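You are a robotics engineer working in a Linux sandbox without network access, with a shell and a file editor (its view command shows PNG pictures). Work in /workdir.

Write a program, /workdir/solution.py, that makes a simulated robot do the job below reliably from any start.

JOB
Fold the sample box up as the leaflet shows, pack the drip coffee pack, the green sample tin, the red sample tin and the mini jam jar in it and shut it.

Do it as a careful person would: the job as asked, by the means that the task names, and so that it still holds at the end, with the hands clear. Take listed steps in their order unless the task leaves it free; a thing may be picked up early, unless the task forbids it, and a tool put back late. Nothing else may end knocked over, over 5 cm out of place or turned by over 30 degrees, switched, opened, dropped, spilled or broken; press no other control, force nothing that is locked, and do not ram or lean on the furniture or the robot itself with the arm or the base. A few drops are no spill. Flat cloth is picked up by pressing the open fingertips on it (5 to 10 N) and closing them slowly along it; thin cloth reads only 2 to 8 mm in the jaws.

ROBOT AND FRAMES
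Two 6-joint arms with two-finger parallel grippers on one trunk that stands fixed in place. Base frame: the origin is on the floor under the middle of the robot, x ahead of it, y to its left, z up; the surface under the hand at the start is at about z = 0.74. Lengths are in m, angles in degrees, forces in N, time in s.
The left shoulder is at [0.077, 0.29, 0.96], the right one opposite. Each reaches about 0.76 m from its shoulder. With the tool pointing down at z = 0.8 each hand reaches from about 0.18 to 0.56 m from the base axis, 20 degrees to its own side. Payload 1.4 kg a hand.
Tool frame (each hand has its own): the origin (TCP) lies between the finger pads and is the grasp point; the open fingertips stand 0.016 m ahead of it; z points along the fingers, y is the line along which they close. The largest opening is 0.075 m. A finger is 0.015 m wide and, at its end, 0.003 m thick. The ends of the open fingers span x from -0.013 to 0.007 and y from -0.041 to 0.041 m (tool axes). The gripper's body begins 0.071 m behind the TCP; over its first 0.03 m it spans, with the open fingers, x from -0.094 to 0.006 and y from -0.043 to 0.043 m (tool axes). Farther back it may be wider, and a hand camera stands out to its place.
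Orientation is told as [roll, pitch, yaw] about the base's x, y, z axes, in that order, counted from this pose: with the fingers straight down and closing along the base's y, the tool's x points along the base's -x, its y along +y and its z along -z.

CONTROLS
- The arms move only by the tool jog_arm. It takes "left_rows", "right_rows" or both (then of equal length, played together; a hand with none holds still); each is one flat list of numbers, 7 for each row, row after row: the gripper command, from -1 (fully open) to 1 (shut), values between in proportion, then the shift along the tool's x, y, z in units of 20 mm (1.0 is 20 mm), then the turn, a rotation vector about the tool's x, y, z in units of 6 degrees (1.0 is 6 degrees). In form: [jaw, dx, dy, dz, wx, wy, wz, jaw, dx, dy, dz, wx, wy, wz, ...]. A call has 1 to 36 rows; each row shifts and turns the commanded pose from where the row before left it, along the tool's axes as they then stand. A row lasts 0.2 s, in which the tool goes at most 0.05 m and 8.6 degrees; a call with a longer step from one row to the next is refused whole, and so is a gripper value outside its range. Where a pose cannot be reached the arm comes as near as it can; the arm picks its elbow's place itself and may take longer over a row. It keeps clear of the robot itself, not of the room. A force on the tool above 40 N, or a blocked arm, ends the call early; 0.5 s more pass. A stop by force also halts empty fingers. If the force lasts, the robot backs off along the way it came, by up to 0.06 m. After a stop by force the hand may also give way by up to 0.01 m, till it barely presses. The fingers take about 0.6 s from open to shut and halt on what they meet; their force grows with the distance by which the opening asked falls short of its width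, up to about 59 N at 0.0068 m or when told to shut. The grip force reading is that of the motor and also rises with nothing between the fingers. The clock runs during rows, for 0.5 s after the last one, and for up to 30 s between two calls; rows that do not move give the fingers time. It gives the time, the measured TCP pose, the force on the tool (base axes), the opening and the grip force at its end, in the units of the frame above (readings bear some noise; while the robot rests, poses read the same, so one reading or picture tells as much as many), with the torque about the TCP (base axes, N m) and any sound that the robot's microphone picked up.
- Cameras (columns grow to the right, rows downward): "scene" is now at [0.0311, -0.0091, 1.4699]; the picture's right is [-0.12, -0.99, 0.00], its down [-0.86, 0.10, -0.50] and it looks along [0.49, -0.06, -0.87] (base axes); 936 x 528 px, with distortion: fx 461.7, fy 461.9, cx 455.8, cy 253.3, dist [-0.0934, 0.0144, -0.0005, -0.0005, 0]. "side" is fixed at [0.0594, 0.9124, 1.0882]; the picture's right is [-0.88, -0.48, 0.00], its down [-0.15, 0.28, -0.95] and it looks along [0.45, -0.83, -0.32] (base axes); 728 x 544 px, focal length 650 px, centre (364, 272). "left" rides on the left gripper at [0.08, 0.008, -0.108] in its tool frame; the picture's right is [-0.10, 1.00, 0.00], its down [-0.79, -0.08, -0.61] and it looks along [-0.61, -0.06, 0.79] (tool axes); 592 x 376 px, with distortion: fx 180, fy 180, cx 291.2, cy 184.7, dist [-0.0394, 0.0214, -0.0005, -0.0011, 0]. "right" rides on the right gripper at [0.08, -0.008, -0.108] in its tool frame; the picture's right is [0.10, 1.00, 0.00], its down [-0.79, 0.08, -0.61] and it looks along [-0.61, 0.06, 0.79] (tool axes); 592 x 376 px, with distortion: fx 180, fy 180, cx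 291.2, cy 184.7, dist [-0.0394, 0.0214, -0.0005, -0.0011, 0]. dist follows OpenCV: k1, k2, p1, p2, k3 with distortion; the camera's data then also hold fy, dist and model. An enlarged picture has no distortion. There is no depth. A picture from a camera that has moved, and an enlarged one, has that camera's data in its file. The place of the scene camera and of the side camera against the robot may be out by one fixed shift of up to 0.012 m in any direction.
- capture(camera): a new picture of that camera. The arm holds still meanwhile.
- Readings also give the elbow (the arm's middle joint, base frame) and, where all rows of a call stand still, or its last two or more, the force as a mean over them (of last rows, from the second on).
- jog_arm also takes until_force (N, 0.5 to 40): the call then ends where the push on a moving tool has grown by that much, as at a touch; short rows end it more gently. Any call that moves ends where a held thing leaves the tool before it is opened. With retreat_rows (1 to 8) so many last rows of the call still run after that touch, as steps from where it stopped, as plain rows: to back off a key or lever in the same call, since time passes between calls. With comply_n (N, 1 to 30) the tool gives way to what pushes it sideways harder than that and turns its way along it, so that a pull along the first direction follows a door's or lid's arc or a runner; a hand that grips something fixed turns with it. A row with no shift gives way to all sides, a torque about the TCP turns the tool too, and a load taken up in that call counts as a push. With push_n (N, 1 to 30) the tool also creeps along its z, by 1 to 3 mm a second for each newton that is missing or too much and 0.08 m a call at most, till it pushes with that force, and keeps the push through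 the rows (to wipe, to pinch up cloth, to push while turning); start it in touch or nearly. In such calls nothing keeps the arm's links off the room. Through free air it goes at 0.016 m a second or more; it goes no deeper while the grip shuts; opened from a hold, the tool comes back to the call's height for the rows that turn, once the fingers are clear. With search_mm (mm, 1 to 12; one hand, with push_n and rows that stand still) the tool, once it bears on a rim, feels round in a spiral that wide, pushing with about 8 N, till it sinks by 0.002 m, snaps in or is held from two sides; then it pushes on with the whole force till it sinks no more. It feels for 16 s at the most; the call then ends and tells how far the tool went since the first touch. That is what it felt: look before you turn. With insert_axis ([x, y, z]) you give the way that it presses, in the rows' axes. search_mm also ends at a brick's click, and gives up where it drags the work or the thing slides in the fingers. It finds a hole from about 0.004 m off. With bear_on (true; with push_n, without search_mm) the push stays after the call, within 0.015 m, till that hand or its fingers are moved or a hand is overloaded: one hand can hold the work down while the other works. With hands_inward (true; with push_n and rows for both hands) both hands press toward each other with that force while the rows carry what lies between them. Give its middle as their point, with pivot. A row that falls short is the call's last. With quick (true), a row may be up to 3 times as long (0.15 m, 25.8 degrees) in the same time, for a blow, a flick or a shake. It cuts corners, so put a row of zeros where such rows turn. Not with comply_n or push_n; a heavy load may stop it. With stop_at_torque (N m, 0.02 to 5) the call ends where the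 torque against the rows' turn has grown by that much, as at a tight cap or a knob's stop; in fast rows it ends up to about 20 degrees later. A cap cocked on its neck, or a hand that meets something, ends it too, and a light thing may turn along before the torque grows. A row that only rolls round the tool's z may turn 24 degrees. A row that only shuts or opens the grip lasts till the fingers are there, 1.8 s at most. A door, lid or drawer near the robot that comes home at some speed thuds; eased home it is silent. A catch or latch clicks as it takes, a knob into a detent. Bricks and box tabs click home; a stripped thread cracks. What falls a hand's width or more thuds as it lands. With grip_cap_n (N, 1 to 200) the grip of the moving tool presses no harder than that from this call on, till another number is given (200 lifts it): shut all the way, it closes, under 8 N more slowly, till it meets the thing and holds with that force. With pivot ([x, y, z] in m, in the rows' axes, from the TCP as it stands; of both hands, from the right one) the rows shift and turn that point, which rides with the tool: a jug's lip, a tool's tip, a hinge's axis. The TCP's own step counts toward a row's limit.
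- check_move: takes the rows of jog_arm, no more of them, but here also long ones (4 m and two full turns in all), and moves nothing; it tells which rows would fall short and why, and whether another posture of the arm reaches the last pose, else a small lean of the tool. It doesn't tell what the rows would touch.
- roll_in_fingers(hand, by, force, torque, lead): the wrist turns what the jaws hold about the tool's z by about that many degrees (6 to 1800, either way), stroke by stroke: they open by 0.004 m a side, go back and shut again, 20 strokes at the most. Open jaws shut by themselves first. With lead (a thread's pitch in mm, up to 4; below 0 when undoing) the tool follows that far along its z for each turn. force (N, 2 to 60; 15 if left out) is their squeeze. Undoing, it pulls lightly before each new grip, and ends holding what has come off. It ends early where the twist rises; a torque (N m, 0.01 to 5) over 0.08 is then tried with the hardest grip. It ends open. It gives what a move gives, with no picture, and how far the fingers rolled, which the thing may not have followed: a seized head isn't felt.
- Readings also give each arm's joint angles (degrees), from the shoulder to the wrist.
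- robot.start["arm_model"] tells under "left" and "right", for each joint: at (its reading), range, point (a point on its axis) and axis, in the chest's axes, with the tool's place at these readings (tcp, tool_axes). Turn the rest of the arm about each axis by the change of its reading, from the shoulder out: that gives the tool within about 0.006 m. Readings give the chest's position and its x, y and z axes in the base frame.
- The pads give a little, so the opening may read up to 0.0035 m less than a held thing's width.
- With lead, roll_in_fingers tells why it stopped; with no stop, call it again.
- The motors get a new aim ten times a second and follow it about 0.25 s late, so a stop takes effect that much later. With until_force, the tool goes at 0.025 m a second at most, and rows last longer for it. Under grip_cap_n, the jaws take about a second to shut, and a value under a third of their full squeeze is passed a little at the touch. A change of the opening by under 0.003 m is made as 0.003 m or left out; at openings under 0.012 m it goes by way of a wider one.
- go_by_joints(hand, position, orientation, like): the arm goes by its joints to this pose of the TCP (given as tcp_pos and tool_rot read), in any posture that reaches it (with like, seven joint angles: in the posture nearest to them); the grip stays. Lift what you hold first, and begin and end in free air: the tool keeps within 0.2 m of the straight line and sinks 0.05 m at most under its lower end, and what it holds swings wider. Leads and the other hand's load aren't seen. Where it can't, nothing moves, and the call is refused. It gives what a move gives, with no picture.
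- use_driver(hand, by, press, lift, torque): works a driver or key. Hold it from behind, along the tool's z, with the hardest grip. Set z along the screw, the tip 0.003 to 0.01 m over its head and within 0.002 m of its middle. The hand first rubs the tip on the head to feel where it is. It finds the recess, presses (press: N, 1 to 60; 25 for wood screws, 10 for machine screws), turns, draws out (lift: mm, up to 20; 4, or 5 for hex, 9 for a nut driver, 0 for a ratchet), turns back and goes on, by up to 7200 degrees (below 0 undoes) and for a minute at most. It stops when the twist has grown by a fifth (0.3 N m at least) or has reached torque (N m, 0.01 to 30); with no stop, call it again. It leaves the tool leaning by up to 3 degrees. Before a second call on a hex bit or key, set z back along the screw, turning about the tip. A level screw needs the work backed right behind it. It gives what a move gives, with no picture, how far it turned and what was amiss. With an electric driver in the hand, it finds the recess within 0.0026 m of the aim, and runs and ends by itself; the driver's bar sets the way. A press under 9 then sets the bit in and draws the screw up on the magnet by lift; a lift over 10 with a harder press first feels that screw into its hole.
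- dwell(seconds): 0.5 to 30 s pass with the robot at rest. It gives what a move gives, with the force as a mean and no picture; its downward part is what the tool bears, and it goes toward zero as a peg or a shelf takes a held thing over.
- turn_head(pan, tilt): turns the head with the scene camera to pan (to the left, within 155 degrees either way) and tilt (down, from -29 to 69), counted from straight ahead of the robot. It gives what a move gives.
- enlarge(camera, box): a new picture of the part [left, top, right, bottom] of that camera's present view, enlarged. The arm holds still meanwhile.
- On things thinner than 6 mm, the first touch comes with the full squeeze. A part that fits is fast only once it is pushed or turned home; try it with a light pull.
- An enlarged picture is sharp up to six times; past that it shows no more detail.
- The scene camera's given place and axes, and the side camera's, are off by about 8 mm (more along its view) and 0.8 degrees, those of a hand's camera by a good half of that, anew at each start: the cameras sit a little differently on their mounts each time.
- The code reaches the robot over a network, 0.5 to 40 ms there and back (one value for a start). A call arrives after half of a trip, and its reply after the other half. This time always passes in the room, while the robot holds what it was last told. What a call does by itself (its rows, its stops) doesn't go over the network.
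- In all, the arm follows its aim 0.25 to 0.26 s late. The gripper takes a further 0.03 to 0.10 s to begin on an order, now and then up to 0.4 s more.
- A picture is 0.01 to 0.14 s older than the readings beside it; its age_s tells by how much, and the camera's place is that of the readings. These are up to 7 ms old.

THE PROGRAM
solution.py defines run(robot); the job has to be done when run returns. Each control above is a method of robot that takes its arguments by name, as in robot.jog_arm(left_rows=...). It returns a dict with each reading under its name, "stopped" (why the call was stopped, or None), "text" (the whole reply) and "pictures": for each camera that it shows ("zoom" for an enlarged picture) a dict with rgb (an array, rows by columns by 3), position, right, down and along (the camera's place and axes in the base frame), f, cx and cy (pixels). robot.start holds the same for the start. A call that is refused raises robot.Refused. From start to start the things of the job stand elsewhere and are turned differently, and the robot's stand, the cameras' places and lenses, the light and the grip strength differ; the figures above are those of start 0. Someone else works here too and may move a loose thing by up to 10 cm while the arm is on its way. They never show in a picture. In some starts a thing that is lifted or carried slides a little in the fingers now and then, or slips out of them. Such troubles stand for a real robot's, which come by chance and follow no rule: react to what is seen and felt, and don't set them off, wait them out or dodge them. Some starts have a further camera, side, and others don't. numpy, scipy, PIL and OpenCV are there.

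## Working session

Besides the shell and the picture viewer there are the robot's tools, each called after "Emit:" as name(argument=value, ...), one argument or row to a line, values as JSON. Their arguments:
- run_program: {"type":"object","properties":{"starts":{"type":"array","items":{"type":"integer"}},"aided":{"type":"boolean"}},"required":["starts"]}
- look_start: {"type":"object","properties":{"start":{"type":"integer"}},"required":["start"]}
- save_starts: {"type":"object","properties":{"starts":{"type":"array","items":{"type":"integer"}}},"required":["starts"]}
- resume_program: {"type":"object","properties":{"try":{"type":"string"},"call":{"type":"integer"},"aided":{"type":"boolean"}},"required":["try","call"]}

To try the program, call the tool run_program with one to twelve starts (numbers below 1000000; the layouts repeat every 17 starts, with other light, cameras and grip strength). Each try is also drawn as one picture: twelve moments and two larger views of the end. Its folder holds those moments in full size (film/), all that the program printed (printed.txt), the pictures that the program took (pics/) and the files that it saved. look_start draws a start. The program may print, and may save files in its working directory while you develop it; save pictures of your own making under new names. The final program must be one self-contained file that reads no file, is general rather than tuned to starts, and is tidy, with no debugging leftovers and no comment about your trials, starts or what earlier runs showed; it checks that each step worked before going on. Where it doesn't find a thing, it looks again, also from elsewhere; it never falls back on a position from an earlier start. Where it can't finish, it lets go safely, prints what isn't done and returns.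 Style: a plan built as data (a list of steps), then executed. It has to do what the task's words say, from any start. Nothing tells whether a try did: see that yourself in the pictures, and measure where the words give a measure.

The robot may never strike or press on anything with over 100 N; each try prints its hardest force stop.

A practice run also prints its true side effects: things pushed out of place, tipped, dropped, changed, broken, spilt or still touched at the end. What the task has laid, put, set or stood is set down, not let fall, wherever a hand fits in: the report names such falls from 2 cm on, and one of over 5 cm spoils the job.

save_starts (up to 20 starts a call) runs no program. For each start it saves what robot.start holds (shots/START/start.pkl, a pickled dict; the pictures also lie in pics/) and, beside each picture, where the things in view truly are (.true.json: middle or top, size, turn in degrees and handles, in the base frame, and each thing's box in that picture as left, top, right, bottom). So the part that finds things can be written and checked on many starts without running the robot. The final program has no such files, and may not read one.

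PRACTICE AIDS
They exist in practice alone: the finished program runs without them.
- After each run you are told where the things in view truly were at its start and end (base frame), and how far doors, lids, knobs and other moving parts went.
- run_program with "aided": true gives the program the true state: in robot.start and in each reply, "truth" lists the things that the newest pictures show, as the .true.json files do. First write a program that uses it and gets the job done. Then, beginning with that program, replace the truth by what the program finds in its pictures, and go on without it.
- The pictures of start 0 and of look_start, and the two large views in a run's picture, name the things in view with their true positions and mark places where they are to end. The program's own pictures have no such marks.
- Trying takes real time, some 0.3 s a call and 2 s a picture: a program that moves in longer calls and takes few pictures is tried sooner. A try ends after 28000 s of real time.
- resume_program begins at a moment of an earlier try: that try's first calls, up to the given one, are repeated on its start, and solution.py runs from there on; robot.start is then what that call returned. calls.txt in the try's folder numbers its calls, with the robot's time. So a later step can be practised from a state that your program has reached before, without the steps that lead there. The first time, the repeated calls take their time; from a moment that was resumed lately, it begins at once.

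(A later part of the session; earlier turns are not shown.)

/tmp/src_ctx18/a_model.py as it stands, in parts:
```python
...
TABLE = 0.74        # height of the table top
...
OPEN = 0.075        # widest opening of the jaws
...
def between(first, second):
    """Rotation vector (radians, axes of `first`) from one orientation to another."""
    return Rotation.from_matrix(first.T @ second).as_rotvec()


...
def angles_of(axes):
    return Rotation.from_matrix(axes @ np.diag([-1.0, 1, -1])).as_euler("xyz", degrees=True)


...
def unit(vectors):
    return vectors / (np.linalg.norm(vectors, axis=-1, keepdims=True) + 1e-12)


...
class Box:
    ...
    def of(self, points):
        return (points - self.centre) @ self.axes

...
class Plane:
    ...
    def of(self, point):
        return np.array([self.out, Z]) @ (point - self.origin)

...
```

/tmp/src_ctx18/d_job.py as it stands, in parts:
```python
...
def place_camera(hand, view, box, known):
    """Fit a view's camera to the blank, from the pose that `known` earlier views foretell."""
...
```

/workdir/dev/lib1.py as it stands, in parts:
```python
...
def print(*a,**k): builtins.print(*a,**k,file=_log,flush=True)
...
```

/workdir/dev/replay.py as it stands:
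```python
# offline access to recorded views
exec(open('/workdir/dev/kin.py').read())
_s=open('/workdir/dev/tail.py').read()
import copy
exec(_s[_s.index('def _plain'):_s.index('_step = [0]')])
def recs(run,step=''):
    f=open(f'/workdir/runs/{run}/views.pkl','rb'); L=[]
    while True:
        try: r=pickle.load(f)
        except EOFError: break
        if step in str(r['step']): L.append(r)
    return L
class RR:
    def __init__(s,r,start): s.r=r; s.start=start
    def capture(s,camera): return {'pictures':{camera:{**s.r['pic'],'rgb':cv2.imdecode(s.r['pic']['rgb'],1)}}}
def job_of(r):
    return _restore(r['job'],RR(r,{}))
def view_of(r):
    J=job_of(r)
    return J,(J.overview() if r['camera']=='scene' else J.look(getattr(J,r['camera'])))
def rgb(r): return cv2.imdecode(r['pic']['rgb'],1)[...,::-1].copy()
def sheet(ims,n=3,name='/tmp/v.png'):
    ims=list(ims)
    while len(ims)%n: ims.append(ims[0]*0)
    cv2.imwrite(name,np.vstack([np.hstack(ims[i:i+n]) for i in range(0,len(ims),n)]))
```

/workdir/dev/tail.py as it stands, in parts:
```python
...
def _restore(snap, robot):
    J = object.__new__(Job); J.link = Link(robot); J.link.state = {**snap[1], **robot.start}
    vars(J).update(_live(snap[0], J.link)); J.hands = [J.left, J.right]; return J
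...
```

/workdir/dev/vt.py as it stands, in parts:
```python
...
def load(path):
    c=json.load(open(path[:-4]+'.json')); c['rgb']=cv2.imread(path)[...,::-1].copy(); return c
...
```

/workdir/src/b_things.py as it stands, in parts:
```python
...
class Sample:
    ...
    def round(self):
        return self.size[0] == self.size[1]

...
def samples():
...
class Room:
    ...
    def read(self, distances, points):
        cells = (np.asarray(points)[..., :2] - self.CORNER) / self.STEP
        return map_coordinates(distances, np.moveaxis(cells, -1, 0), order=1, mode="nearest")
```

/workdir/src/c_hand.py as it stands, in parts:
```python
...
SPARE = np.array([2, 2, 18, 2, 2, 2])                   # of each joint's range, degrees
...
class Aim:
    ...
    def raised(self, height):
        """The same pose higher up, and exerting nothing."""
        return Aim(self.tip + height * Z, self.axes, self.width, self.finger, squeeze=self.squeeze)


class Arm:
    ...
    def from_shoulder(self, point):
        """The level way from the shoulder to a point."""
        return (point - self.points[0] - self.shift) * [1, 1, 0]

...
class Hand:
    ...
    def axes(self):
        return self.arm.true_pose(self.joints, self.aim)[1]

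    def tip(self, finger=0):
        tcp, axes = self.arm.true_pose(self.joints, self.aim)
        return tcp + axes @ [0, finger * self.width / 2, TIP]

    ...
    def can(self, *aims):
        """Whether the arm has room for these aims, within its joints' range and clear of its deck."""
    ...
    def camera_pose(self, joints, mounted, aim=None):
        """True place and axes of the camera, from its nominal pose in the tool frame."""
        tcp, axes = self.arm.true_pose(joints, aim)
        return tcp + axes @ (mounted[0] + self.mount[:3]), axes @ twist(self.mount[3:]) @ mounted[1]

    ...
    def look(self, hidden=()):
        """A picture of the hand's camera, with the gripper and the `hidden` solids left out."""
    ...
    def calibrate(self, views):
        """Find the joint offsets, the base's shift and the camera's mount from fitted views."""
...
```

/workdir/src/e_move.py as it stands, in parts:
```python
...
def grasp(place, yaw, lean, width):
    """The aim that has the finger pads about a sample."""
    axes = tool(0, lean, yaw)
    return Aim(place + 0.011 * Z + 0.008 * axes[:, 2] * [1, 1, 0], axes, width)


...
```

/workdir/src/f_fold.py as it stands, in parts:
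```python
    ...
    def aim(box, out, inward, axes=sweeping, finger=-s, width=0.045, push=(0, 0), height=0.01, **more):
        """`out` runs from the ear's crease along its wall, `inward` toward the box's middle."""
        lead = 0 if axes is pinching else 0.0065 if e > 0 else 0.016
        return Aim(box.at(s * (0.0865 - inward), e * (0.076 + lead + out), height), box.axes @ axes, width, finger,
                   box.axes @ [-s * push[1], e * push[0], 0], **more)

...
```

```bash
cd /workdir; echo ---42; sed -n '/== 4 /,$p' runs/141_start42/log.txt | cut -c1-170 | head -50; echo ---49; cut -c1-190 runs/141_start49/log.txt | head -40
```

```text
---42
55 == 4 clear the work place (call 52, real 94) [0.483 0.067 y38 t0 ]
153 == 5 lay the blank out (call 125, real 185) [0.483 0.067 y38 t0 ]
155   fit [ 3.4 -0.8] 0 err [14.7 -4.9] 0.1  (0.1s)
165   fit [15.1 -5.8] 1 err [12.6 -4. ] -0.0  (0.1s)
174   fit [-5.  10.5] -1 err [13.  -5.6] 0.1  (0.1s)
182   fit [ 8.5 -1. ] 0 err [12.2 -4.3] 0.3  (0.1s)
184    !! stopped in row 6 (left hand): force 40 N shift_box
193   fit [-5.5 11.5] -0 err [13.  -5.7] 0.1  (0.1s)
195    !! stopped in row 6 (left hand): force 40 N shift_box
203   fit [ 6.3 -0.4] 0 err [12.3 -4.8] 0.1  (0.1s)
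211 FAILED Trouble('the blank does not slide into place') [('move_box', 1191), ('shift_box', 1167)] [0.429 0.127 y39 t0 ]
220 == 5 lay the blank out (call 177, real 272) [0.429 0.127 y39 t0 ]
222   fit [-6.7 11.7] 1 err [12.6 -5. ] -0.1  (0.1s)
224    !! stopped in row 6 (left hand): force 40 N shift_box
232   fit [ 5.1 -0.5] 0 err [11.6 -3.8] 0.2  (0.1s)
241   fit [-7.7 11.4] 0 err [12.7 -6.3] -0.4  (0.1s)
250   fit [8.1 1.3] 0 err [12.  -3.8] 0.0  (0.1s)
259   fit [-7.8 11.6] -0 err [12.2 -5.5] 0.0  (0.1s)
267   fit [7.5 3.2] 0 err [12.1 -4.4] 0.2  (0.1s)
275 FAILED Trouble('the blank does not slide into place') [('move_box', 1191), ('shift_box', 1167)] [0.430 0.128 y40 t0 ]
282    !! row 7 (row 7: joint 4 at its end (1 is at the shoulder) clear_hands
282    !! row 1 (row 1: joint 4 at its end (1 is at the shoulder) clear_hands
283 == 5 lay the blank out (call 228, real 352) [0.430 0.128 y40 t0 ]
286   fit [-7.1 14.9] -0 err [13.3 -4.1] 0.1  (0.1s)
294   fit [ 7.9 -0.8] 0 err [12.3 -4.4] 0.1  (0.1s)
303   fit [-7.2  9.2] 1 err [12.1 -6. ] 0.1  (0.1s)
312   fit [8.7 1.5] 0 err [12.6 -3.9] 0.3  (0.1s)
321   fit [-7.2 11.2] 1 err [12.2 -5.8] 0.1  (0.1s)
330   fit [8.1 1.1] 0 err [12.1 -4.8] 0.5  (0.1s)
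338 FAILED Trouble('the blank does not slide into place') [('move_box', 1191), ('shift_box', 1167)] [0.431 0.129 y43 t0 ]
---49
0 == 0 find the flat box (call 0, real 0) [0.383 0.217 y26 t0 ]
4 == 1 calibrate the left arm (call 4, real 5) [0.383 0.217 y26 t0 ]
24   fit [ 0.3 -0.1] 0 err [-3.  -0.6] -0.3  (0.1s)
24 == 2 calibrate the right arm (call 24, real 35) [0.383 0.217 y26 t0 ]
46 cal right 7 [-0.4 -0.8  0.4 -4.   0.5  0.5] [-22.4   2.5   2.7] [3.6 0.4 3.9] [-0.5  0.7  0. ] [1.6 1.  0.6 1.1 1.3 0.7 0.6]
50   fit [ 0.4 -0.2] 0 err [-3.  -0.7] -0.3  (0.1s)
50 == 3 find the samples (call 48, real 83) [0.383 0.217 y26 t0 ]
50 == 4 clear the work place (call 49, real 85) [0.383 0.217 y26 t0 ]
101   red tin 0.19 [ 672.7 -110.3] moved [30.2 15.8] err [ 20.7 -44.3] z0.755 t0
125 FAILED Trouble('the red tin cannot be set aside') [('clear_work_place', 1377), ('set_aside', 1358)] [0.383 0.217 y26 t0 ]
140    !! row 7 (row 7: joint 4 at its end (1 is at the shoulder) clear_hands
141    !! row 1 (row 1: joint 4 at its end (1 is at the shoulder) clear_hands
144 == 4 clear the work place (call 106, real 182) [0.383 0.217 y26 t0 ]
144 FAILED Trouble('the red tin cannot be set aside') [('clear_work_place', 1377), ('set_aside', 1358)] [0.383 0.217 y26 t0 ]
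160    !! row 8 (row 8: joint 4 at its end (1 is at the shoulder) clear_hands
161    !! row 1 (row 1: joint 4 at its end (1 is at the shoulder) clear_hands
162 == 4 clear the work place (call 109, real 205) [0.383 0.217 y26 t0 ]
162 FAILED Trouble('the red tin cannot be set aside') [('clear_work_place', 1377), ('set_aside', 1358)] [0.383 0.217 y26 t0 ]
```

```bash
cd /workdir; grep "cal " runs/141_start19/log.txt | cut -c1-200; sed -n '/== 14 /,$p' runs/141_start19/log.txt | cut -c1-170 | head -80
```

```text
47 cal right 7 [ 0.7 -0.3 -0.1 -0.5 -0.4 -1. ] [-10.3 -11.4   1.9] [ 3.2 -2.5 -3.1] [ 0. -0.  0.] [0.7 1.1 0.3 0.3 0.6 1.1 0.1]
694 == 14 set the box for packing (call 550, real 871) [0.384 0.202 y-2 t0 L=89 R=89 LFe=90 RFe=90 LBe=93 RBe=94 F=90 T=81 I=98]
697   fit [ 4.1 -0.6] 0 err [-13.   -8.8] 0.5  (0.1s)
711    !! row 1 (row 1: joint 4 at its end (1 is at the shoulder) rise
711    !! row 1 (row 1: joint 4 at its end (1 is at the shoulder) rise
714   fit FAILED [0.374 0.081 y-6 t0 L=89 R=90 LFe=90 RFe=90 LBe=93 RBe=94 F=90 T=81 I=98]
716   fit [-3.1  5.1] 0 err [ -8.5 -11.8] 0.6  (0.1s)
716 == 15 check the back ears (call 570, real 897) [0.374 0.081 y-6 t0 L=89 R=90 LFe=90 RFe=90 LBe=93 RBe=94 F=90 T=81 I=98]
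718   fit [-4.9  5.9] 0 err [-13.4  -5.9] 0.6 RBe=93/94 LBe=93/93 (0.5s)
718 == 16 fold the flap up (call 574, real 901) [0.374 0.081 y-6 t0 L=89 R=90 LFe=90 RFe=90 LBe=93 RBe=94 F=90 T=81 I=98]
721   fit [-2.7  0.1] 0 err [-16.1  -5.7] 0.6 Fl=2/0 (0.3s)
724   fit [-10.2   6.9] 0 err [-26.3   1.2] 0.8  (0.5s)
726    !! stopped in row 3 (left hand): force 40 N steer_box
737    !! row 6 (row 6: joint 4 at its end (1 is at the shoulder) steer_box
741   fit FAILED [0.370 0.073 y-7 t0 L=89 R=90 LFe=90 RFe=90 LBe=93 RBe=94 F=90 T=81 I=98]
743   fit [-2.3 -0.8] 0 err [-7.6 -8.7] 1.5  (0.1s)
748   fit [-8.3  2.2] 0 err [-15.9  -6.5] 1.5 Fl=1/0 (0.3s)
760   fit [0.4 2.6] 0 err [-16.5  -5.8] 0.6 Fl=25/25 (0.3s)
780   fit [-0.4  0.6] 0 err [-17.   -6.2] 0.7 Fl=60/62 (0.3s)
780 == 17 fold the right wing up (call 625, real 966) [0.375 0.075 y-6 t0 L=89 R=90 LFe=90 RFe=90 LBe=93 RBe=94 F=90 T=81 I=98 Fl=62]
784   fit [ 4.9 -1.9] -0 err [-12.   -8.1] 0.5 RW=3/0 (0.3s)
793    !! stopped in row 9 (left hand): the arm was blocked (hand on something outside) stroke
798   fit [0.2 0.9] 0 err [-10.9  -6.2] 0.6 RW=17/13 (0.4s)
801    !! stopped in row 3 (left hand): force 40 N stroke
810    !! stopped in row 7 (left hand): the arm was blocked (hand on something outside) stroke
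820   fit [-9.3 -2.8] 2 err [-11.2  -5.9] 1.1 RW=28/29 (0.3s)
823   fit [-1.3 -1.6] 0 err [-12.4  -7.6] 1.4  (0.1s)
835    !! row 1 (row 1: joint 4 at its end (1 is at the shoulder) rise
836    !! row 1 (row 1: joint 4 at its end (1 is at the shoulder) rise
838   fit FAILED [0.373 0.074 y-7 t0 L=89 R=90 LFe=90 RFe=90 LBe=93 RBe=94 F=90 T=81 I=98 Fl=62 RW=29]
840   fit [-1.4  0.2] 0 err [-5.7 -9.8] 1.3  (0.1s)
845   fit [-4.9  2.5] -0 err [-10.6  -7.2] 1.1 RW=27/29 (0.3s)
855    !! stopped in row 9 (left hand): the arm was blocked (hand on something outside) stroke
860   fit [-11.4  -4.2] 4 err [-10.1  -5.5] 1.3 RW=36/37 (0.3s)
864   fit [ 9.4 -6.4] 0 err [ -0.7 -11.9] 1.4  (0.5s)
867   fit [-7.6  3.1] 0 err [-8.2 -8.8] 1.5  (0.1s)
870   fit [-12.    4.9] 0 err [-20.2  -4. ] 1.5  (0.5s)
882    !! row 1 (row 1: joint 4 at its end (1 is at the shoulder) rise
882    !! row 1 (row 1: joint 4 at its end (1 is at the shoulder) rise
885   fit FAILED [0.369 0.075 y-7 t0 L=89 R=90 LFe=90 RFe=90 LBe=92 RBe=94 F=90 T=81 I=98 Fl=62 RW=37]
886   fit [-0.  -0.6] -0 err [-7.3 -9.6] 1.2  (0.1s)
891   fit [-2.9  2.9] 0 err [-10.3  -6.7] 1.2 RW=36/37 (0.3s)
902    !! stopped in row 7 (left hand): the arm was blocked (hand on something outside) stroke
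913   fit [-16.9  -0.9] 3 err [-10.2  -5.6] 0.6 RW=69/71 (0.4s)
916   fit [ 5.4 -4.7] 0 err [ -4.8 -10.3] 0.9  (0.6s)
928    !! row 1 (row 1: joint 4 at its end (1 is at the shoulder) rise
929    !! row 1 (row 1: joint 4 at its end (1 is at the shoulder) rise
932   fit FAILED [0.371 0.079 y-7 t0 L=89 R=90 LFe=90 RFe=90 LBe=92 RBe=94 F=90 T=81 I=98 Fl=62 RW=71]
933   fit [-4.5  3.7] -0 err [ -6.8 -11.2] 1.1  (0.1s)
936   fit [ 1.8 -1.4] -0 err [ -5.  -12.6] 1.0  (0.1s)
939   fit [-2.3  1.4] 0 err [ -7.4 -11.1] 1.2  (0.1s)
939 FAILED Trouble('the box is lost from sight') [('fold', 1450), ('bring_back', 1200), ('move_box', 1191), ('steer_box', 1175), ('watch', 1032)] [0.371 0.079 y-7 t0 L=89
947 == 17 fold the right wing up (call 768, real 1126) [0.371 0.079 y-7 t0 L=89 R=90 LFe=90 RFe=90 LBe=92 RBe=94 F=90 T=81 I=98 Fl=62 RW=71]
949   fit [-3.8  3.7] -0 err [-11.1  -7.5] 1.0 RW=69/71 (0.3s)
969   fit [-2.8 -0.8] 0 err [-10.9  -7.2] 1.4 RW=83/88 (0.4s)
969 == 18 fold the left wing up (call 783, real 1148) [0.368 0.078 y-7 t0 L=89 R=90 LFe=90 RFe=90 LBe=92 RBe=94 F=90 T=81 I=98 Fl=62 RW=88]
971   fit [-4.8 -0.6] 0 err [-15.7  -7.8] 1.5 LW=1/1 (0.4s)
977   fit [-1.5  3.2] 0 err [-17.2  -4.6] 1.6  (0.6s)
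989    !! row 1 (row 1: joint 4 at its end (1 is at the shoulder) rise
990    !! row 1 (row 1: joint 4 at its end (1 is at the shoulder) rise
992   fit FAILED [0.368 0.077 y-7 t0 L=89 R=90 LFe=90 RFe=90 LBe=92 RBe=94 F=90 T=81 I=98 Fl=62 RW=88]
994   fit [-6.8  2. ] 0 err [ -7.2 -11. ] 1.3  (0.1s)
997   fit [ 1.2 -0.2] -0 err [ -6.  -11.2] 1.2  (0.1s)
1002   fit [-10.2   2.9] -0 err [-16.2  -8.3] 1.1 LW=3/1 (0.3s)
1006   fit [ 8.5 -1.7] 0 err [ -7.7 -10. ] 1.2  (0.1s)
1018    !! row 1 (row 1: joint 4 at its end (1 is at the shoulder) rise
1018    !! row 1 (row 1: joint 4 at its end (1 is at the shoulder) rise
1021   fit FAILED [0.371 0.078 y-7 t0 L=89 R=90 LFe=90 RFe=90 LBe=92 RBe=94 F=90 T=81 I=98 Fl=62 RW=88]
1023   fit [-4.6  3.6] 0 err [ -6.9 -10.3] 1.6 RBe=88/94 (0.1s)
1026   fit [ 0.8 -1.2] -0 err [ -6.1 -11.5] 1.5 RBe=88/94 (0.1s)
1029   fit [-2.1  1.4] 0 err [ -8.3 -10.1] 1.6 RBe=88/94 (0.1s)
1029 FAILED Trouble('the box is lost from sight') [('fold', 1450), ('bring_back', 1200), ('move_box', 1191), ('steer_box', 1175), ('watch', 1032)] [0.371 0.078 y-7 t0 L=8
1037 == 18 fold the left wing up (call 850, real 1211) [0.371 0.078 y-7 t0 L=89 R=90 LFe=90 RFe=90 LBe=92 RBe=94 F=90 T=81 I=98 Fl=62 RW=88]
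1039   fit [-7.9  0.3] -0 err [-16.2  -9.8] 1.4 RBe=87/94 LW=3/1 (0.4s)
1045   fit FAILED [0.371 0.078 y-7 t0 L=89 R=90 LFe=90 RFe=90 LBe=92 RBe=94 F=90 T=81 I=98 Fl=62 RW=88]
1047   fit [ 9.7 -2.5] -0 err [ -6.5 -12.3] 1.4 RBe=87/94 (0.5s)
1050   fit [-1.8  2.5] 0 err [-8.3 -9.7] 1.6 RBe=87/94 (0.1s)
1053   fit [ 2.3 -0.8] -0 err [ -6.  -10.6] 1.5 RBe=87/94 (0.5s)
1053 FAILED Trouble('the box is lost from sight') [('fold', 1450), ('bring_back', 1200), ('move_box', 1191), ('steer_box', 1175), ('watch', 1032)] [0.371 0.078 y-7 t0 L=8
1062 == 18 fold the left wing up (call 875, real 1234) [0.371 0.078 y-7 t0 L=89 R=90 LFe=90 RFe=90 LBe=92 RBe=94 F=90 T=81 I=98 Fl=62 RW=88]
1064   fit [-9.5  1.4] -0 err [-15.5  -9.2] 1.5 RBe=87/94 LW=3/1 (0.3s)
```

```bash
cd /workdir; cat dev/kin.py | head -20; cat > /tmp/a.py <<'P'
exec(open('/workdir/dev/replay.py').read())
import pickle
S=pickle.load(open('/workdir/runs/141_start49/steps.pkl','rb'))
class R0: start={}
J=_restore(S[-1]['job'],R0())
h=J.right
for s in J.samples: print(s.name,s.place,np.linalg.norm(h.arm.from_shoulder(s.place)))
s=J.samples[2]
out=unit(h.arm.from_shoulder(s.place)); yaw=np.degrees(np.arctan2(out[1],out[0]))
for sp in (18,10,4):
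  SPARE[2]=sp
  for lean in (-30,-38,-46,-52):
    r=0.5
    while h.can(grasp(np.r_[(h.arm.points[0]+h.arm.shift+r*out)[:2],TABLE],yaw,lean,OPEN)): r+=0.002
    r2=0.5
    while h.can(grasp(np.r_[(h.arm.points[0]+h.arm.shift+r2*out)[:2],TABLE],yaw,lean,OPEN).raised(0.08)): r2+=0.002
    print(sp,lean,round(r,3),round(r2,3))
S=pickle.load(open('/workdir/runs/141_start42/steps.pkl','rb'))
for s in S[5:]:
    j=s['job'][0]; print(j['box']['centre'],j['box']['yaw'],j['station'] and j['station']['centre'], j['left']['arm']['shift'], j['left']['arm']['offsets'])
P
python3 /tmp/a.py
```

```text
# kinematics sandbox: J with uncalibrated arms
import sys,glob,pickle
for f in sorted(glob.glob('/workdir/src/*.py')): exec(compile(open(f).read(),f,'exec'))
np.set_printoptions(precision=1,suppress=True,linewidth=200)
class R:
    def __init__(s,i): s.start=pickle.load(open(f'/workdir/shots/{i}/start.pkl','rb'))
J=Job(R(12))
def comp(hand,aim,box):
    C=[]
    for d in box.axes.T:
        a=aim.but(force=d,torque=NONE); s=hand.solve(a); s0=hand.solve(aim.raised(0))
        if s is None: return None
        t=lambda q:(lambda p,A,*_:p+A@[0,aim.finger*aim.width/2,TIP])(*hand.arm.forward(q))
        C.append((t(s[0])-t(s0[0]))@box.axes*1000)
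    return np.array(C)
coffee pack [ 0.5 -0.3  0.7] 0.4239502843237979
green tin [ 0.3 -0.3  0.7] 0.28375828488785
red tin [ 0.6 -0.1  0.7] 0.6545263708982576
jam jar [ 0.4 -0.2  0.7] 0.3241007401997591
18 -30 0.622 0.61
18 -38 0.654 0.646
18 -46 0.684 0.678
18 -52 0.704 0.702
10 -30 0.626 0.614
10 -38 0.656 0.65
10 -46 0.686 0.682
10 -52 0.706 0.706
4 -30 0.626 0.614
4 -38 0.658 0.65
4 -46 0.688 0.682
4 -52 0.708 0.706
[0.5 0.1 0.7] 38.107698748341 None [ 0. -0. -0.] [-0.2 -1.   1.4  2.7 -1.4 -1.1]
[0.4 0.1 0.7] 38.140645018779956 [0.4 0.1 0.7] [ 0. -0. -0.] [-0.2 -1.   1.4  2.7 -1.4 -1.1]
[0.5 0.1 0.7] 40.16061802938345 [0.4 0.1 0.7] [ 0. -0. -0.] [-0.2 -1.   1.4  2.7 -1.4 -1.1]
```

View /workdir/runs/141_start42/film.png

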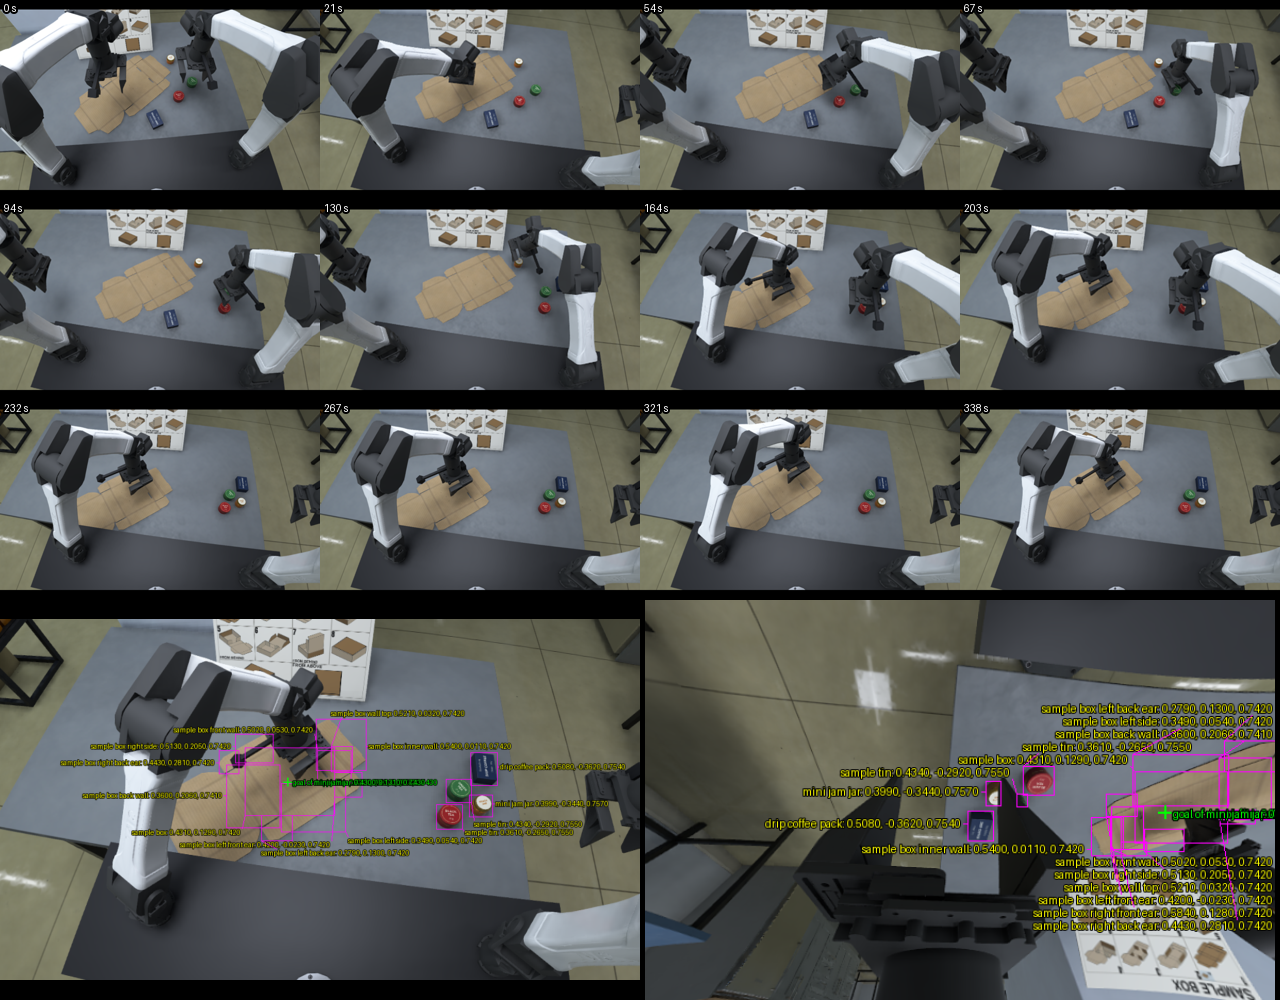

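```bash
cd /workdir; cat > /tmp/a.py <<'P'
exec(open('/workdir/dev/replay.py').read())
import pickle,sys
class R0: start={}
for run in sys.argv[1:]:
  S=pickle.load(open(f'/workdir/runs/{run}/steps.pkl','rb'))
  for side,step in (('left','calibrate the left'),('right','calibrate the right')):
    L=[r for r in recs(run,step) if r.get('camera')==side]
    J=job_of(L[0]); hand=getattr(J,side); box=J.box
    seen=[];good=[]
    for r in L:
        Jr=job_of(r); h=getattr(Jr,side); seen.append(h.look())
        good=[v for v in seen if place_camera(hand,v,box,len(good))]
        if good: e=hand.calibrate(good)
    ang=[np.degrees(np.linalg.norm(between(hand.camera_pose(v.joints,v.mounted)[1],v.axes))) for v in good]
    print(run,side,len(L),len(good),[int(v in good) for v in seen],hand.arm.offsets,hand.arm.shift*1000,hand.mount[:3]*1000,np.degrees(hand.mount[3:]),e*1000,np.array(ang))
P
python3 /tmp/a.py 141_start19 141_start36 141_start32 141_start49 141_start38 141_start45
```

```text
141_start19 left 6 6 [1, 1, 1, 1, 1, 1] [-1.4 -1.7  1.1 -8.4 -0.5  3.7] [-50.6 -11.4   0.7] [1.4 2.3 4.1] [-0.   0.1 -0.1] [1.  1.  1.  0.9 0.4 1.8] [0.1 0.1 0.2 0.2 0.2 0.3]
141_start19 right 7 7 [1, 1, 1, 1, 1, 1, 1] [ 0.7 -0.3 -0.1 -0.6 -0.4 -1. ] [-10.5 -11.1   2.1] [ 3.1 -2.3 -3. ] [0.1 0.  0. ] [0.8 1.  0.3 0.1 0.5 0.6 0.3] [0.1 0.2 0.1 0.1 0.2 0.2 0.2]
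141_start36 left 6 6 [1, 1, 1, 1, 1, 1] [-1.5 -1.8  1.8 -8.9 -0.6  4.1] [-45.   11.7   3.3] [ 3.6  3.1 -4.4] [-0.2  0.1 -0.2] [1.7 2.5 1.9 1.2 0.3 1.5] [0.1 0.3 0.3 0.2 0.1 0.4]
141_start36 right 7 7 [1, 1, 1, 1, 1, 1, 1] [ 1.1 -0.6  0.1 -0.5 -0.3 -1.1] [-3.7 10.6  0.8] [-6.5 -3.9  3.5] [-0.2  0.3  0.1] [0.7 0.7 0.7 0.5 0.5 0.6 0.6] [0.1 0.2 0.2 0.1 0.2 0.1 0.1]
141_start32 left 6 6 [1, 1, 1, 1, 1, 1] [ 0.1 -1.7  1.1 -5.   1.1  6.6] [-22.3  -2.2   0.5] [-5.2 -3.   2.7] [-0.2  0.1 -0. ] [1.2 1.5 0.9 0.3 1.  1.3] [0.1 0.5 0.4 0.3 0.3 0.3]
141_start32 right 7 7 [1, 1, 1, 1, 1, 1, 1] [-0.1 -0.8  0.6 -4.1  0.6  0.2] [-22.   -3.2   2.4] [-3.8 -0.1  2.7] [0.1 0.3 0. ] [2.  0.6 0.9 1.5 1.  0.3 1.1] [0.3 0.2 0.3 0.3 0.1 0.2 0.2]
141_start49 left 6 6 [1, 1, 1, 1, 1, 1] [ 0.2 -2.   1.1 -4.9  1.3  7.2] [-20.2   2.6  -1.1] [ 4.7 -1.7  0.5] [ 0.   0.1 -0. ] [0.6 0.6 1.3 0.4 1.3 1.5] [0.2 0.6 0.4 0.5 0.3 0.3]
141_start49 right 7 7 [1, 1, 1, 1, 1, 1, 1] [-0.4 -0.9  0.6 -4.   0.5  0.5] [-21.9   2.4   2.5] [3.6 0.3 3.9] [-0.5  0.7  0. ] [1.4 0.8 0.5 0.9 1.  0.6 0.7] [0.2 0.3 0.2 0.1 0.2 0.2 0.4]
141_start38 left 7 7 [1, 1, 1, 1, 1, 1, 1] [-0.2 -0.9  0.8 -0.1  0.3 -0.3] [ -1.8 -12.9   0.7] [-3.5  4.3  6. ] [ 0.4  0.4 -0.1] [0.8 0.7 0.8 1.1 1.1 2.4 1.4] [0.1 0.3 0.3 0.5 0.6 0.2 0.3]
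141_start38 right 7 7 [1, 1, 1, 1, 1, 1, 1] [ 1.  -0.2 -0.  -4.6  1.3  1.2] [-19.5 -14.9   4.4] [ 4.  -0.8  2.9] [-0.3  0.1  0.1] [1.2 1.1 0.9 0.3 1.  0.8 0.1] [0.2 0.1 0.3 0.1 0.2 0.2 0.1]
141_start45 left 7 7 [1, 1, 1, 1, 1, 1, 1] [-0.3 -1.3  1.6 -0.8  0.1 -1.7] [-11.8  -1.3   0.8] [-0.6  3.8  0.1] [-0.1  0.7 -0. ] [0.6 0.8 1.3 0.7 2.3 1.9 1.4] [0.2 0.1 0.4 0.3 0.6 0.2 0.3]
141_start45 right 7 7 [1, 1, 1, 1, 1, 1, 1] [ 0.  -0.8  1.2 -0.  -0.2 -3.9] [-6.1  4.7  1.6] [-3.8  1.7  5.5] [-0.3  0.1 -0.1] [0.7 0.5 1.3 0.7 0.2 1.4 0.4] [0.3 0.3 0.3 0.2 0.1 0.2 0.2]
```

```bash
cd /workdir; cat dev/views.py; cat > /tmp/a.py <<'P'
exec(open('/workdir/dev/replay.py').read())
for r in recs('141_start19'):
    if r.get('camera')=='left' and r['job'][1]['time_s']>690 and r['job'][1]['time_s']<945:
        J=job_of(r); h=J.left
        print(round(r['job'][1]['time_s']), (J.box.of(h.tip())*1000).round(), angles_of(J.box.axes.T@h.axes).round(), h.joints, (J.box.of(h.aim.tip)*1000).round())
P
python3 /tmp/a.py; sed -n '/== 5 /,/== 9 /p' runs/141_start19/log.txt | cut -c1-150
```

```text
import pickle,sys,cv2,numpy as np
run,step=sys.argv[1],sys.argv[2]
f=open(f'/workdir/runs/{run}/views.pkl','rb'); L=[]
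while True:
    try: r=pickle.load(f)
    except EOFError: break
    if 'pic' in r and step in str(r['step']): L.append(r)
sel=L[int(sys.argv[3]):int(sys.argv[4])] if len(sys.argv)>3 else L
print(len(L),[(r['camera'],round(r['job'][1]['time_s'])) for r in sel])
ims=[cv2.resize(cv2.imdecode(r['pic']['rgb'],1)[...,::-1],(640,380)) for r in sel]
while len(ims)%2: ims.append(ims[0]*0)
cv2.imwrite('/tmp/v.png',np.vstack([np.hstack(ims[i:i+2]) for i in range(0,len(ims),2)]))
697 [87.  0. 80.] [ -0.  -0. -90.] [ 18.9  50.5  66.2  71.9  90.4 -77.8] [88.  0. 78.]
714 [85.  0. 75.] [ 0. -0. 90.] [ 24.2  57.3  54.7  76.9  90.5 103. ] [88. -0. 78.]
716 [86.  0. 93.] [ 0. -0. 90.] [ 24.2  57.3  50.7  81.   90.5 103.1] [88. -0. 98.]
718 [ -4. 109.  79.] [ 1. -0. 90.] [11.6 31.1 99.5 58.9 90.5 91.3] [ -0. 110.  85.]
721 [  1. 284.  78.] [  0. -10.   0.] [ -8.4  32.2  97.1  49.1  88.2 -18.5] [ -0. 283.  75.]
724 [92. -3. 82.] [  1.  -1. -90.] [ 32.9  64.4  39.4  83.7  90.3 -67.5] [88.  0. 78.]
741 [86. -1. 75.] [ 0. -0. 90.] [ 24.3  57.8  53.8  77.4  90.5 103. ] [88. -0. 78.]
743 [86.  0. 90.] [ 1. -0. 90.] [ 24.2  57.7  50.4  81.3  90.5 103. ] [88. -0. 98.]
748 [ -1. 283.  76.] [  0. -10.  -0.] [ -6.6  33.1  96.2  49.5  88.2 -17.2] [  0. 283.  75.]
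760 [ -0. 282.  72.] [  0. -10.   0.] [ -6.9  31.8  99.3  47.5  88.3 -17. ] [  0. 283.  75.]
780 [ -0. 282.  71.] [  0. -10.   0.] [ -7.3  32.4  98.5  48.2  88.4 -17.2] [ -0. 283.  75.]
784 [ 88. 204.  79.] [  0.  -0. -90.] [  9.9  48.1  70.8  69.4  90.3 -90.3] [ 86. 205.  75.]
798 [ 84. 205.  68.] [ -1.   0. -90.] [ 10.1  50.4  69.2  69.9  90.6 -90.5] [ 87. 205.  75.]
820 [ 83. 205.  69.] [ -1.   0. -90.] [ 10.   49.9  69.8  69.6  90.7 -90.4] [ 86. 205.  75.]
823 [92. -4. 83.] [  1.  -1. -90.] [ 33.8  64.9  38.2  84.1  90.4 -64.2] [89.  0. 78.]
838 [85.  1. 75.] [ 1. -0. 90.] [ 24.2  57.7  54.   77.6  90.5 103.2] [88. -0. 78.]
840 [87. -0. 92.] [ 1. -0. 90.] [ 24.2  57.7  50.   81.4  90.5 103.2] [88. -0. 98.]
845 [ 87. 204.  78.] [  0.  -0. -90.] [ 10.4  50.5  66.6  71.1  90.5 -90.3] [ 87. 205.  75.]
860 [ 84. 205.  70.] [ -1.   0. -90.] [ 10.2  50.1  69.2  69.9  90.6 -90.7] [ 87. 205.  75.]
864 [89. -1. 79.] [  0.  -0. -90.] [ 33.8  64.7  39.7  83.9  90.4 -63. ] [89.  0. 78.]
867 [89. -1. 96.] [ 0.  0. 90.] [ 24.8  54.3  55.6  78.7  90.4 107.9] [88.  0. 98.]
870 [85.  2. 72.] [ -1.   1. -90.] [ 33.9  67.5  35.9  86.5  90.5 -62.2] [88.  0. 78.]
885 [79.  0. 68.] [ 2. -0. 90.] [ 24.4  57.8  55.3  77.1  90.4 103.1] [88. -0. 78.]
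886 [87. -1. 93.] [ 0. -0. 90.] [ 24.3  57.5  50.3  81.1  90.4 103.1] [88. -0. 98.]
891 [ 88. 205.  79.] [  1.  -0. -90.] [ 10.4  50.9  65.6  71.5  90.5 -90.4] [ 86. 205.  75.]
913 [ 83. 204.  69.] [ -1.   0. -90.] [ 10.3  50.7  68.4  70.1  90.7 -90.7] [ 87. 205.  75.]
916 [89. -1. 78.] [  0.  -0. -90.] [ 33.8  62.7  43.8  81.7  90.5 -63.7] [89.  0. 78.]
932 [87. -2. 79.] [-0.  0. 90.] [ 24.4  57.2  54.   77.2  90.4 103.3] [88. -0. 78.]
933 [86. -1. 92.] [ 1. -0. 90.] [ 24.3  57.5  50.4  81.3  90.4 103.3] [88. -0. 98.]
936 [80.  4. 83.] [  1.  -0. -90.] [ 33.3  63.   42.1  82.9  90.6 -67.4] [77.  4. 78.]
939 [89. -2. 96.] [-0.  0. 90.] [ 24.2  56.1  52.2  80.   90.4 102.8] [89.  0. 98.]
122 == 5 lay the blank out (call 102, real 146) [0.479 0.123 y-27 t0 ]
124   fit [ 2.1 -1.7] -0 err [-14.   -8.6] 0.5  (0.1s)
133   fit [ 23.3 -10.2] -5 err [-15.8  -7.5] 1.2  (0.1s)
141   fit [12.1 -4.5] -1 err [-18.1  -9.1] 1.4  (0.1s)
141 == 6 fold the right wall up (call 120, real 173) [0.404 0.194 y-34 t0 ]
144   fit [ 3.2 -1.6] -0 err [-14.8 -10.7] 1.3 R=-0/0 (0.3s)
153    !! stopped in row 8 (left hand): the arm was blocked (hand on something outside) stroke
158   fit [-6.2  2.9] -1 err [-15.  -10.8] 0.4 R=10/12 (0.3s)
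171   fit [-5.3  3.7] -1 err [-15.3 -10. ] 0.8 R=18/20 (0.3s)
181    !! stopped in row 9 (left hand): the arm was blocked (hand on something outside) stroke
186   fit [-11.6   8.5] -1 err [-14.9  -9.5] 1.4 R=30/29 (0.3s)
198    !! stopped in row 7 (left hand): the arm was blocked (hand on something outside) stroke
203   fit [-28.3  22. ] -4 err [-17.1 -11.5] 0.8 R=25/25 (0.2s)
206   fit [-1.4  2.1] 0 err [-18.5  -9.4] 0.9 R=25/25 (0.3s)
208   fit [-1.3  0.5] -0 err [-19.9  -8.9] 0.8  (0.1s)
211   fit [0.8 0.8] 0 err [-19.1  -8.1] 0.9  (0.1s)
223   fit [ 1.8 -1.2] 1 err [-18.5  -8.6] 0.5  (0.1s)
228   fit [ 0.9 -1.1] 0 err [-17.6  -9.7] 0.6 R=22/25 (0.2s)
240   fit [-7.1  6.3] -1 err [-15.8 -10.5] 1.2 R=35/34 (0.2s)
250    !! stopped in row 7 (left hand): the arm was blocked (hand on something outside) stroke
255   fit [-27.5  26. ] -3 err [-17.3 -10.5] 1.0 R=27/26 (0.5s)
259   fit [-0.5  3. ] 0 err [-17.8  -7.5] 1.1 R=7/26 (0.2s)
262   fit [ 0.8 -0.5] -0 err [-17.  -8.] 1.1 R=7/26 (0.1s)
263    !! stopped in row 6 (left hand): force 40 N shift_box
272   fit [ 4.5 -1.5] 0 err [-15.5  -6.8] 1.2 R=7/27 (0.1s)
277   fit [0.2 0.3] 0 err [-15.3  -6.4] 1.3 R=21/27 (0.3s)
290   fit [-13.3  16. ] -2 err [-13.7  -9.4] 0.6 R=36/39 (0.3s)
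293    !! stopped in row 3 (left hand): force 40 N stroke
311   fit [-2.2  3. ] 0 err [-15.9  -8.4] 0.6 R=75/78 (0.3s)
311 == 7 set the box straight (call 262, real 372) [0.381 0.221 y-45 t0 R=78]
315   fit [-2.4 -3.2] -0 err [-18.3 -11.7] 0.5  (0.1s)
327   fit [1.7 0.4] -1 err [-11.9 -10.2] 1.2  (0.1s)
327 == 8 fold the left wall up (call 274, real 391) [0.385 0.182 y-2 t0 R=78]
330   fit [-5.2 -2.4] 0 err [-17.  -12.6] 1.2 L=-0/0 (0.3s)
340    !! stopped in row 12 (left hand): the held thing left the tool stroke
345   fit [3.7 1.6] 0 err [-16.3 -11. ] 1.4 L=23/22 (0.3s)
358   fit [ 0.9 -0.1] -0 err [-16.4 -11.1] 1.3 L=38/36 (0.3s)
378   fit [-3.  -0.4] -0 err [-18.4 -11.5] 1.3 L=81/79 (0.3s)
378 == 9 fold the back ears in (call 309, real 452) [0.388 0.182 y-2 t0 L=79 R=77]
```

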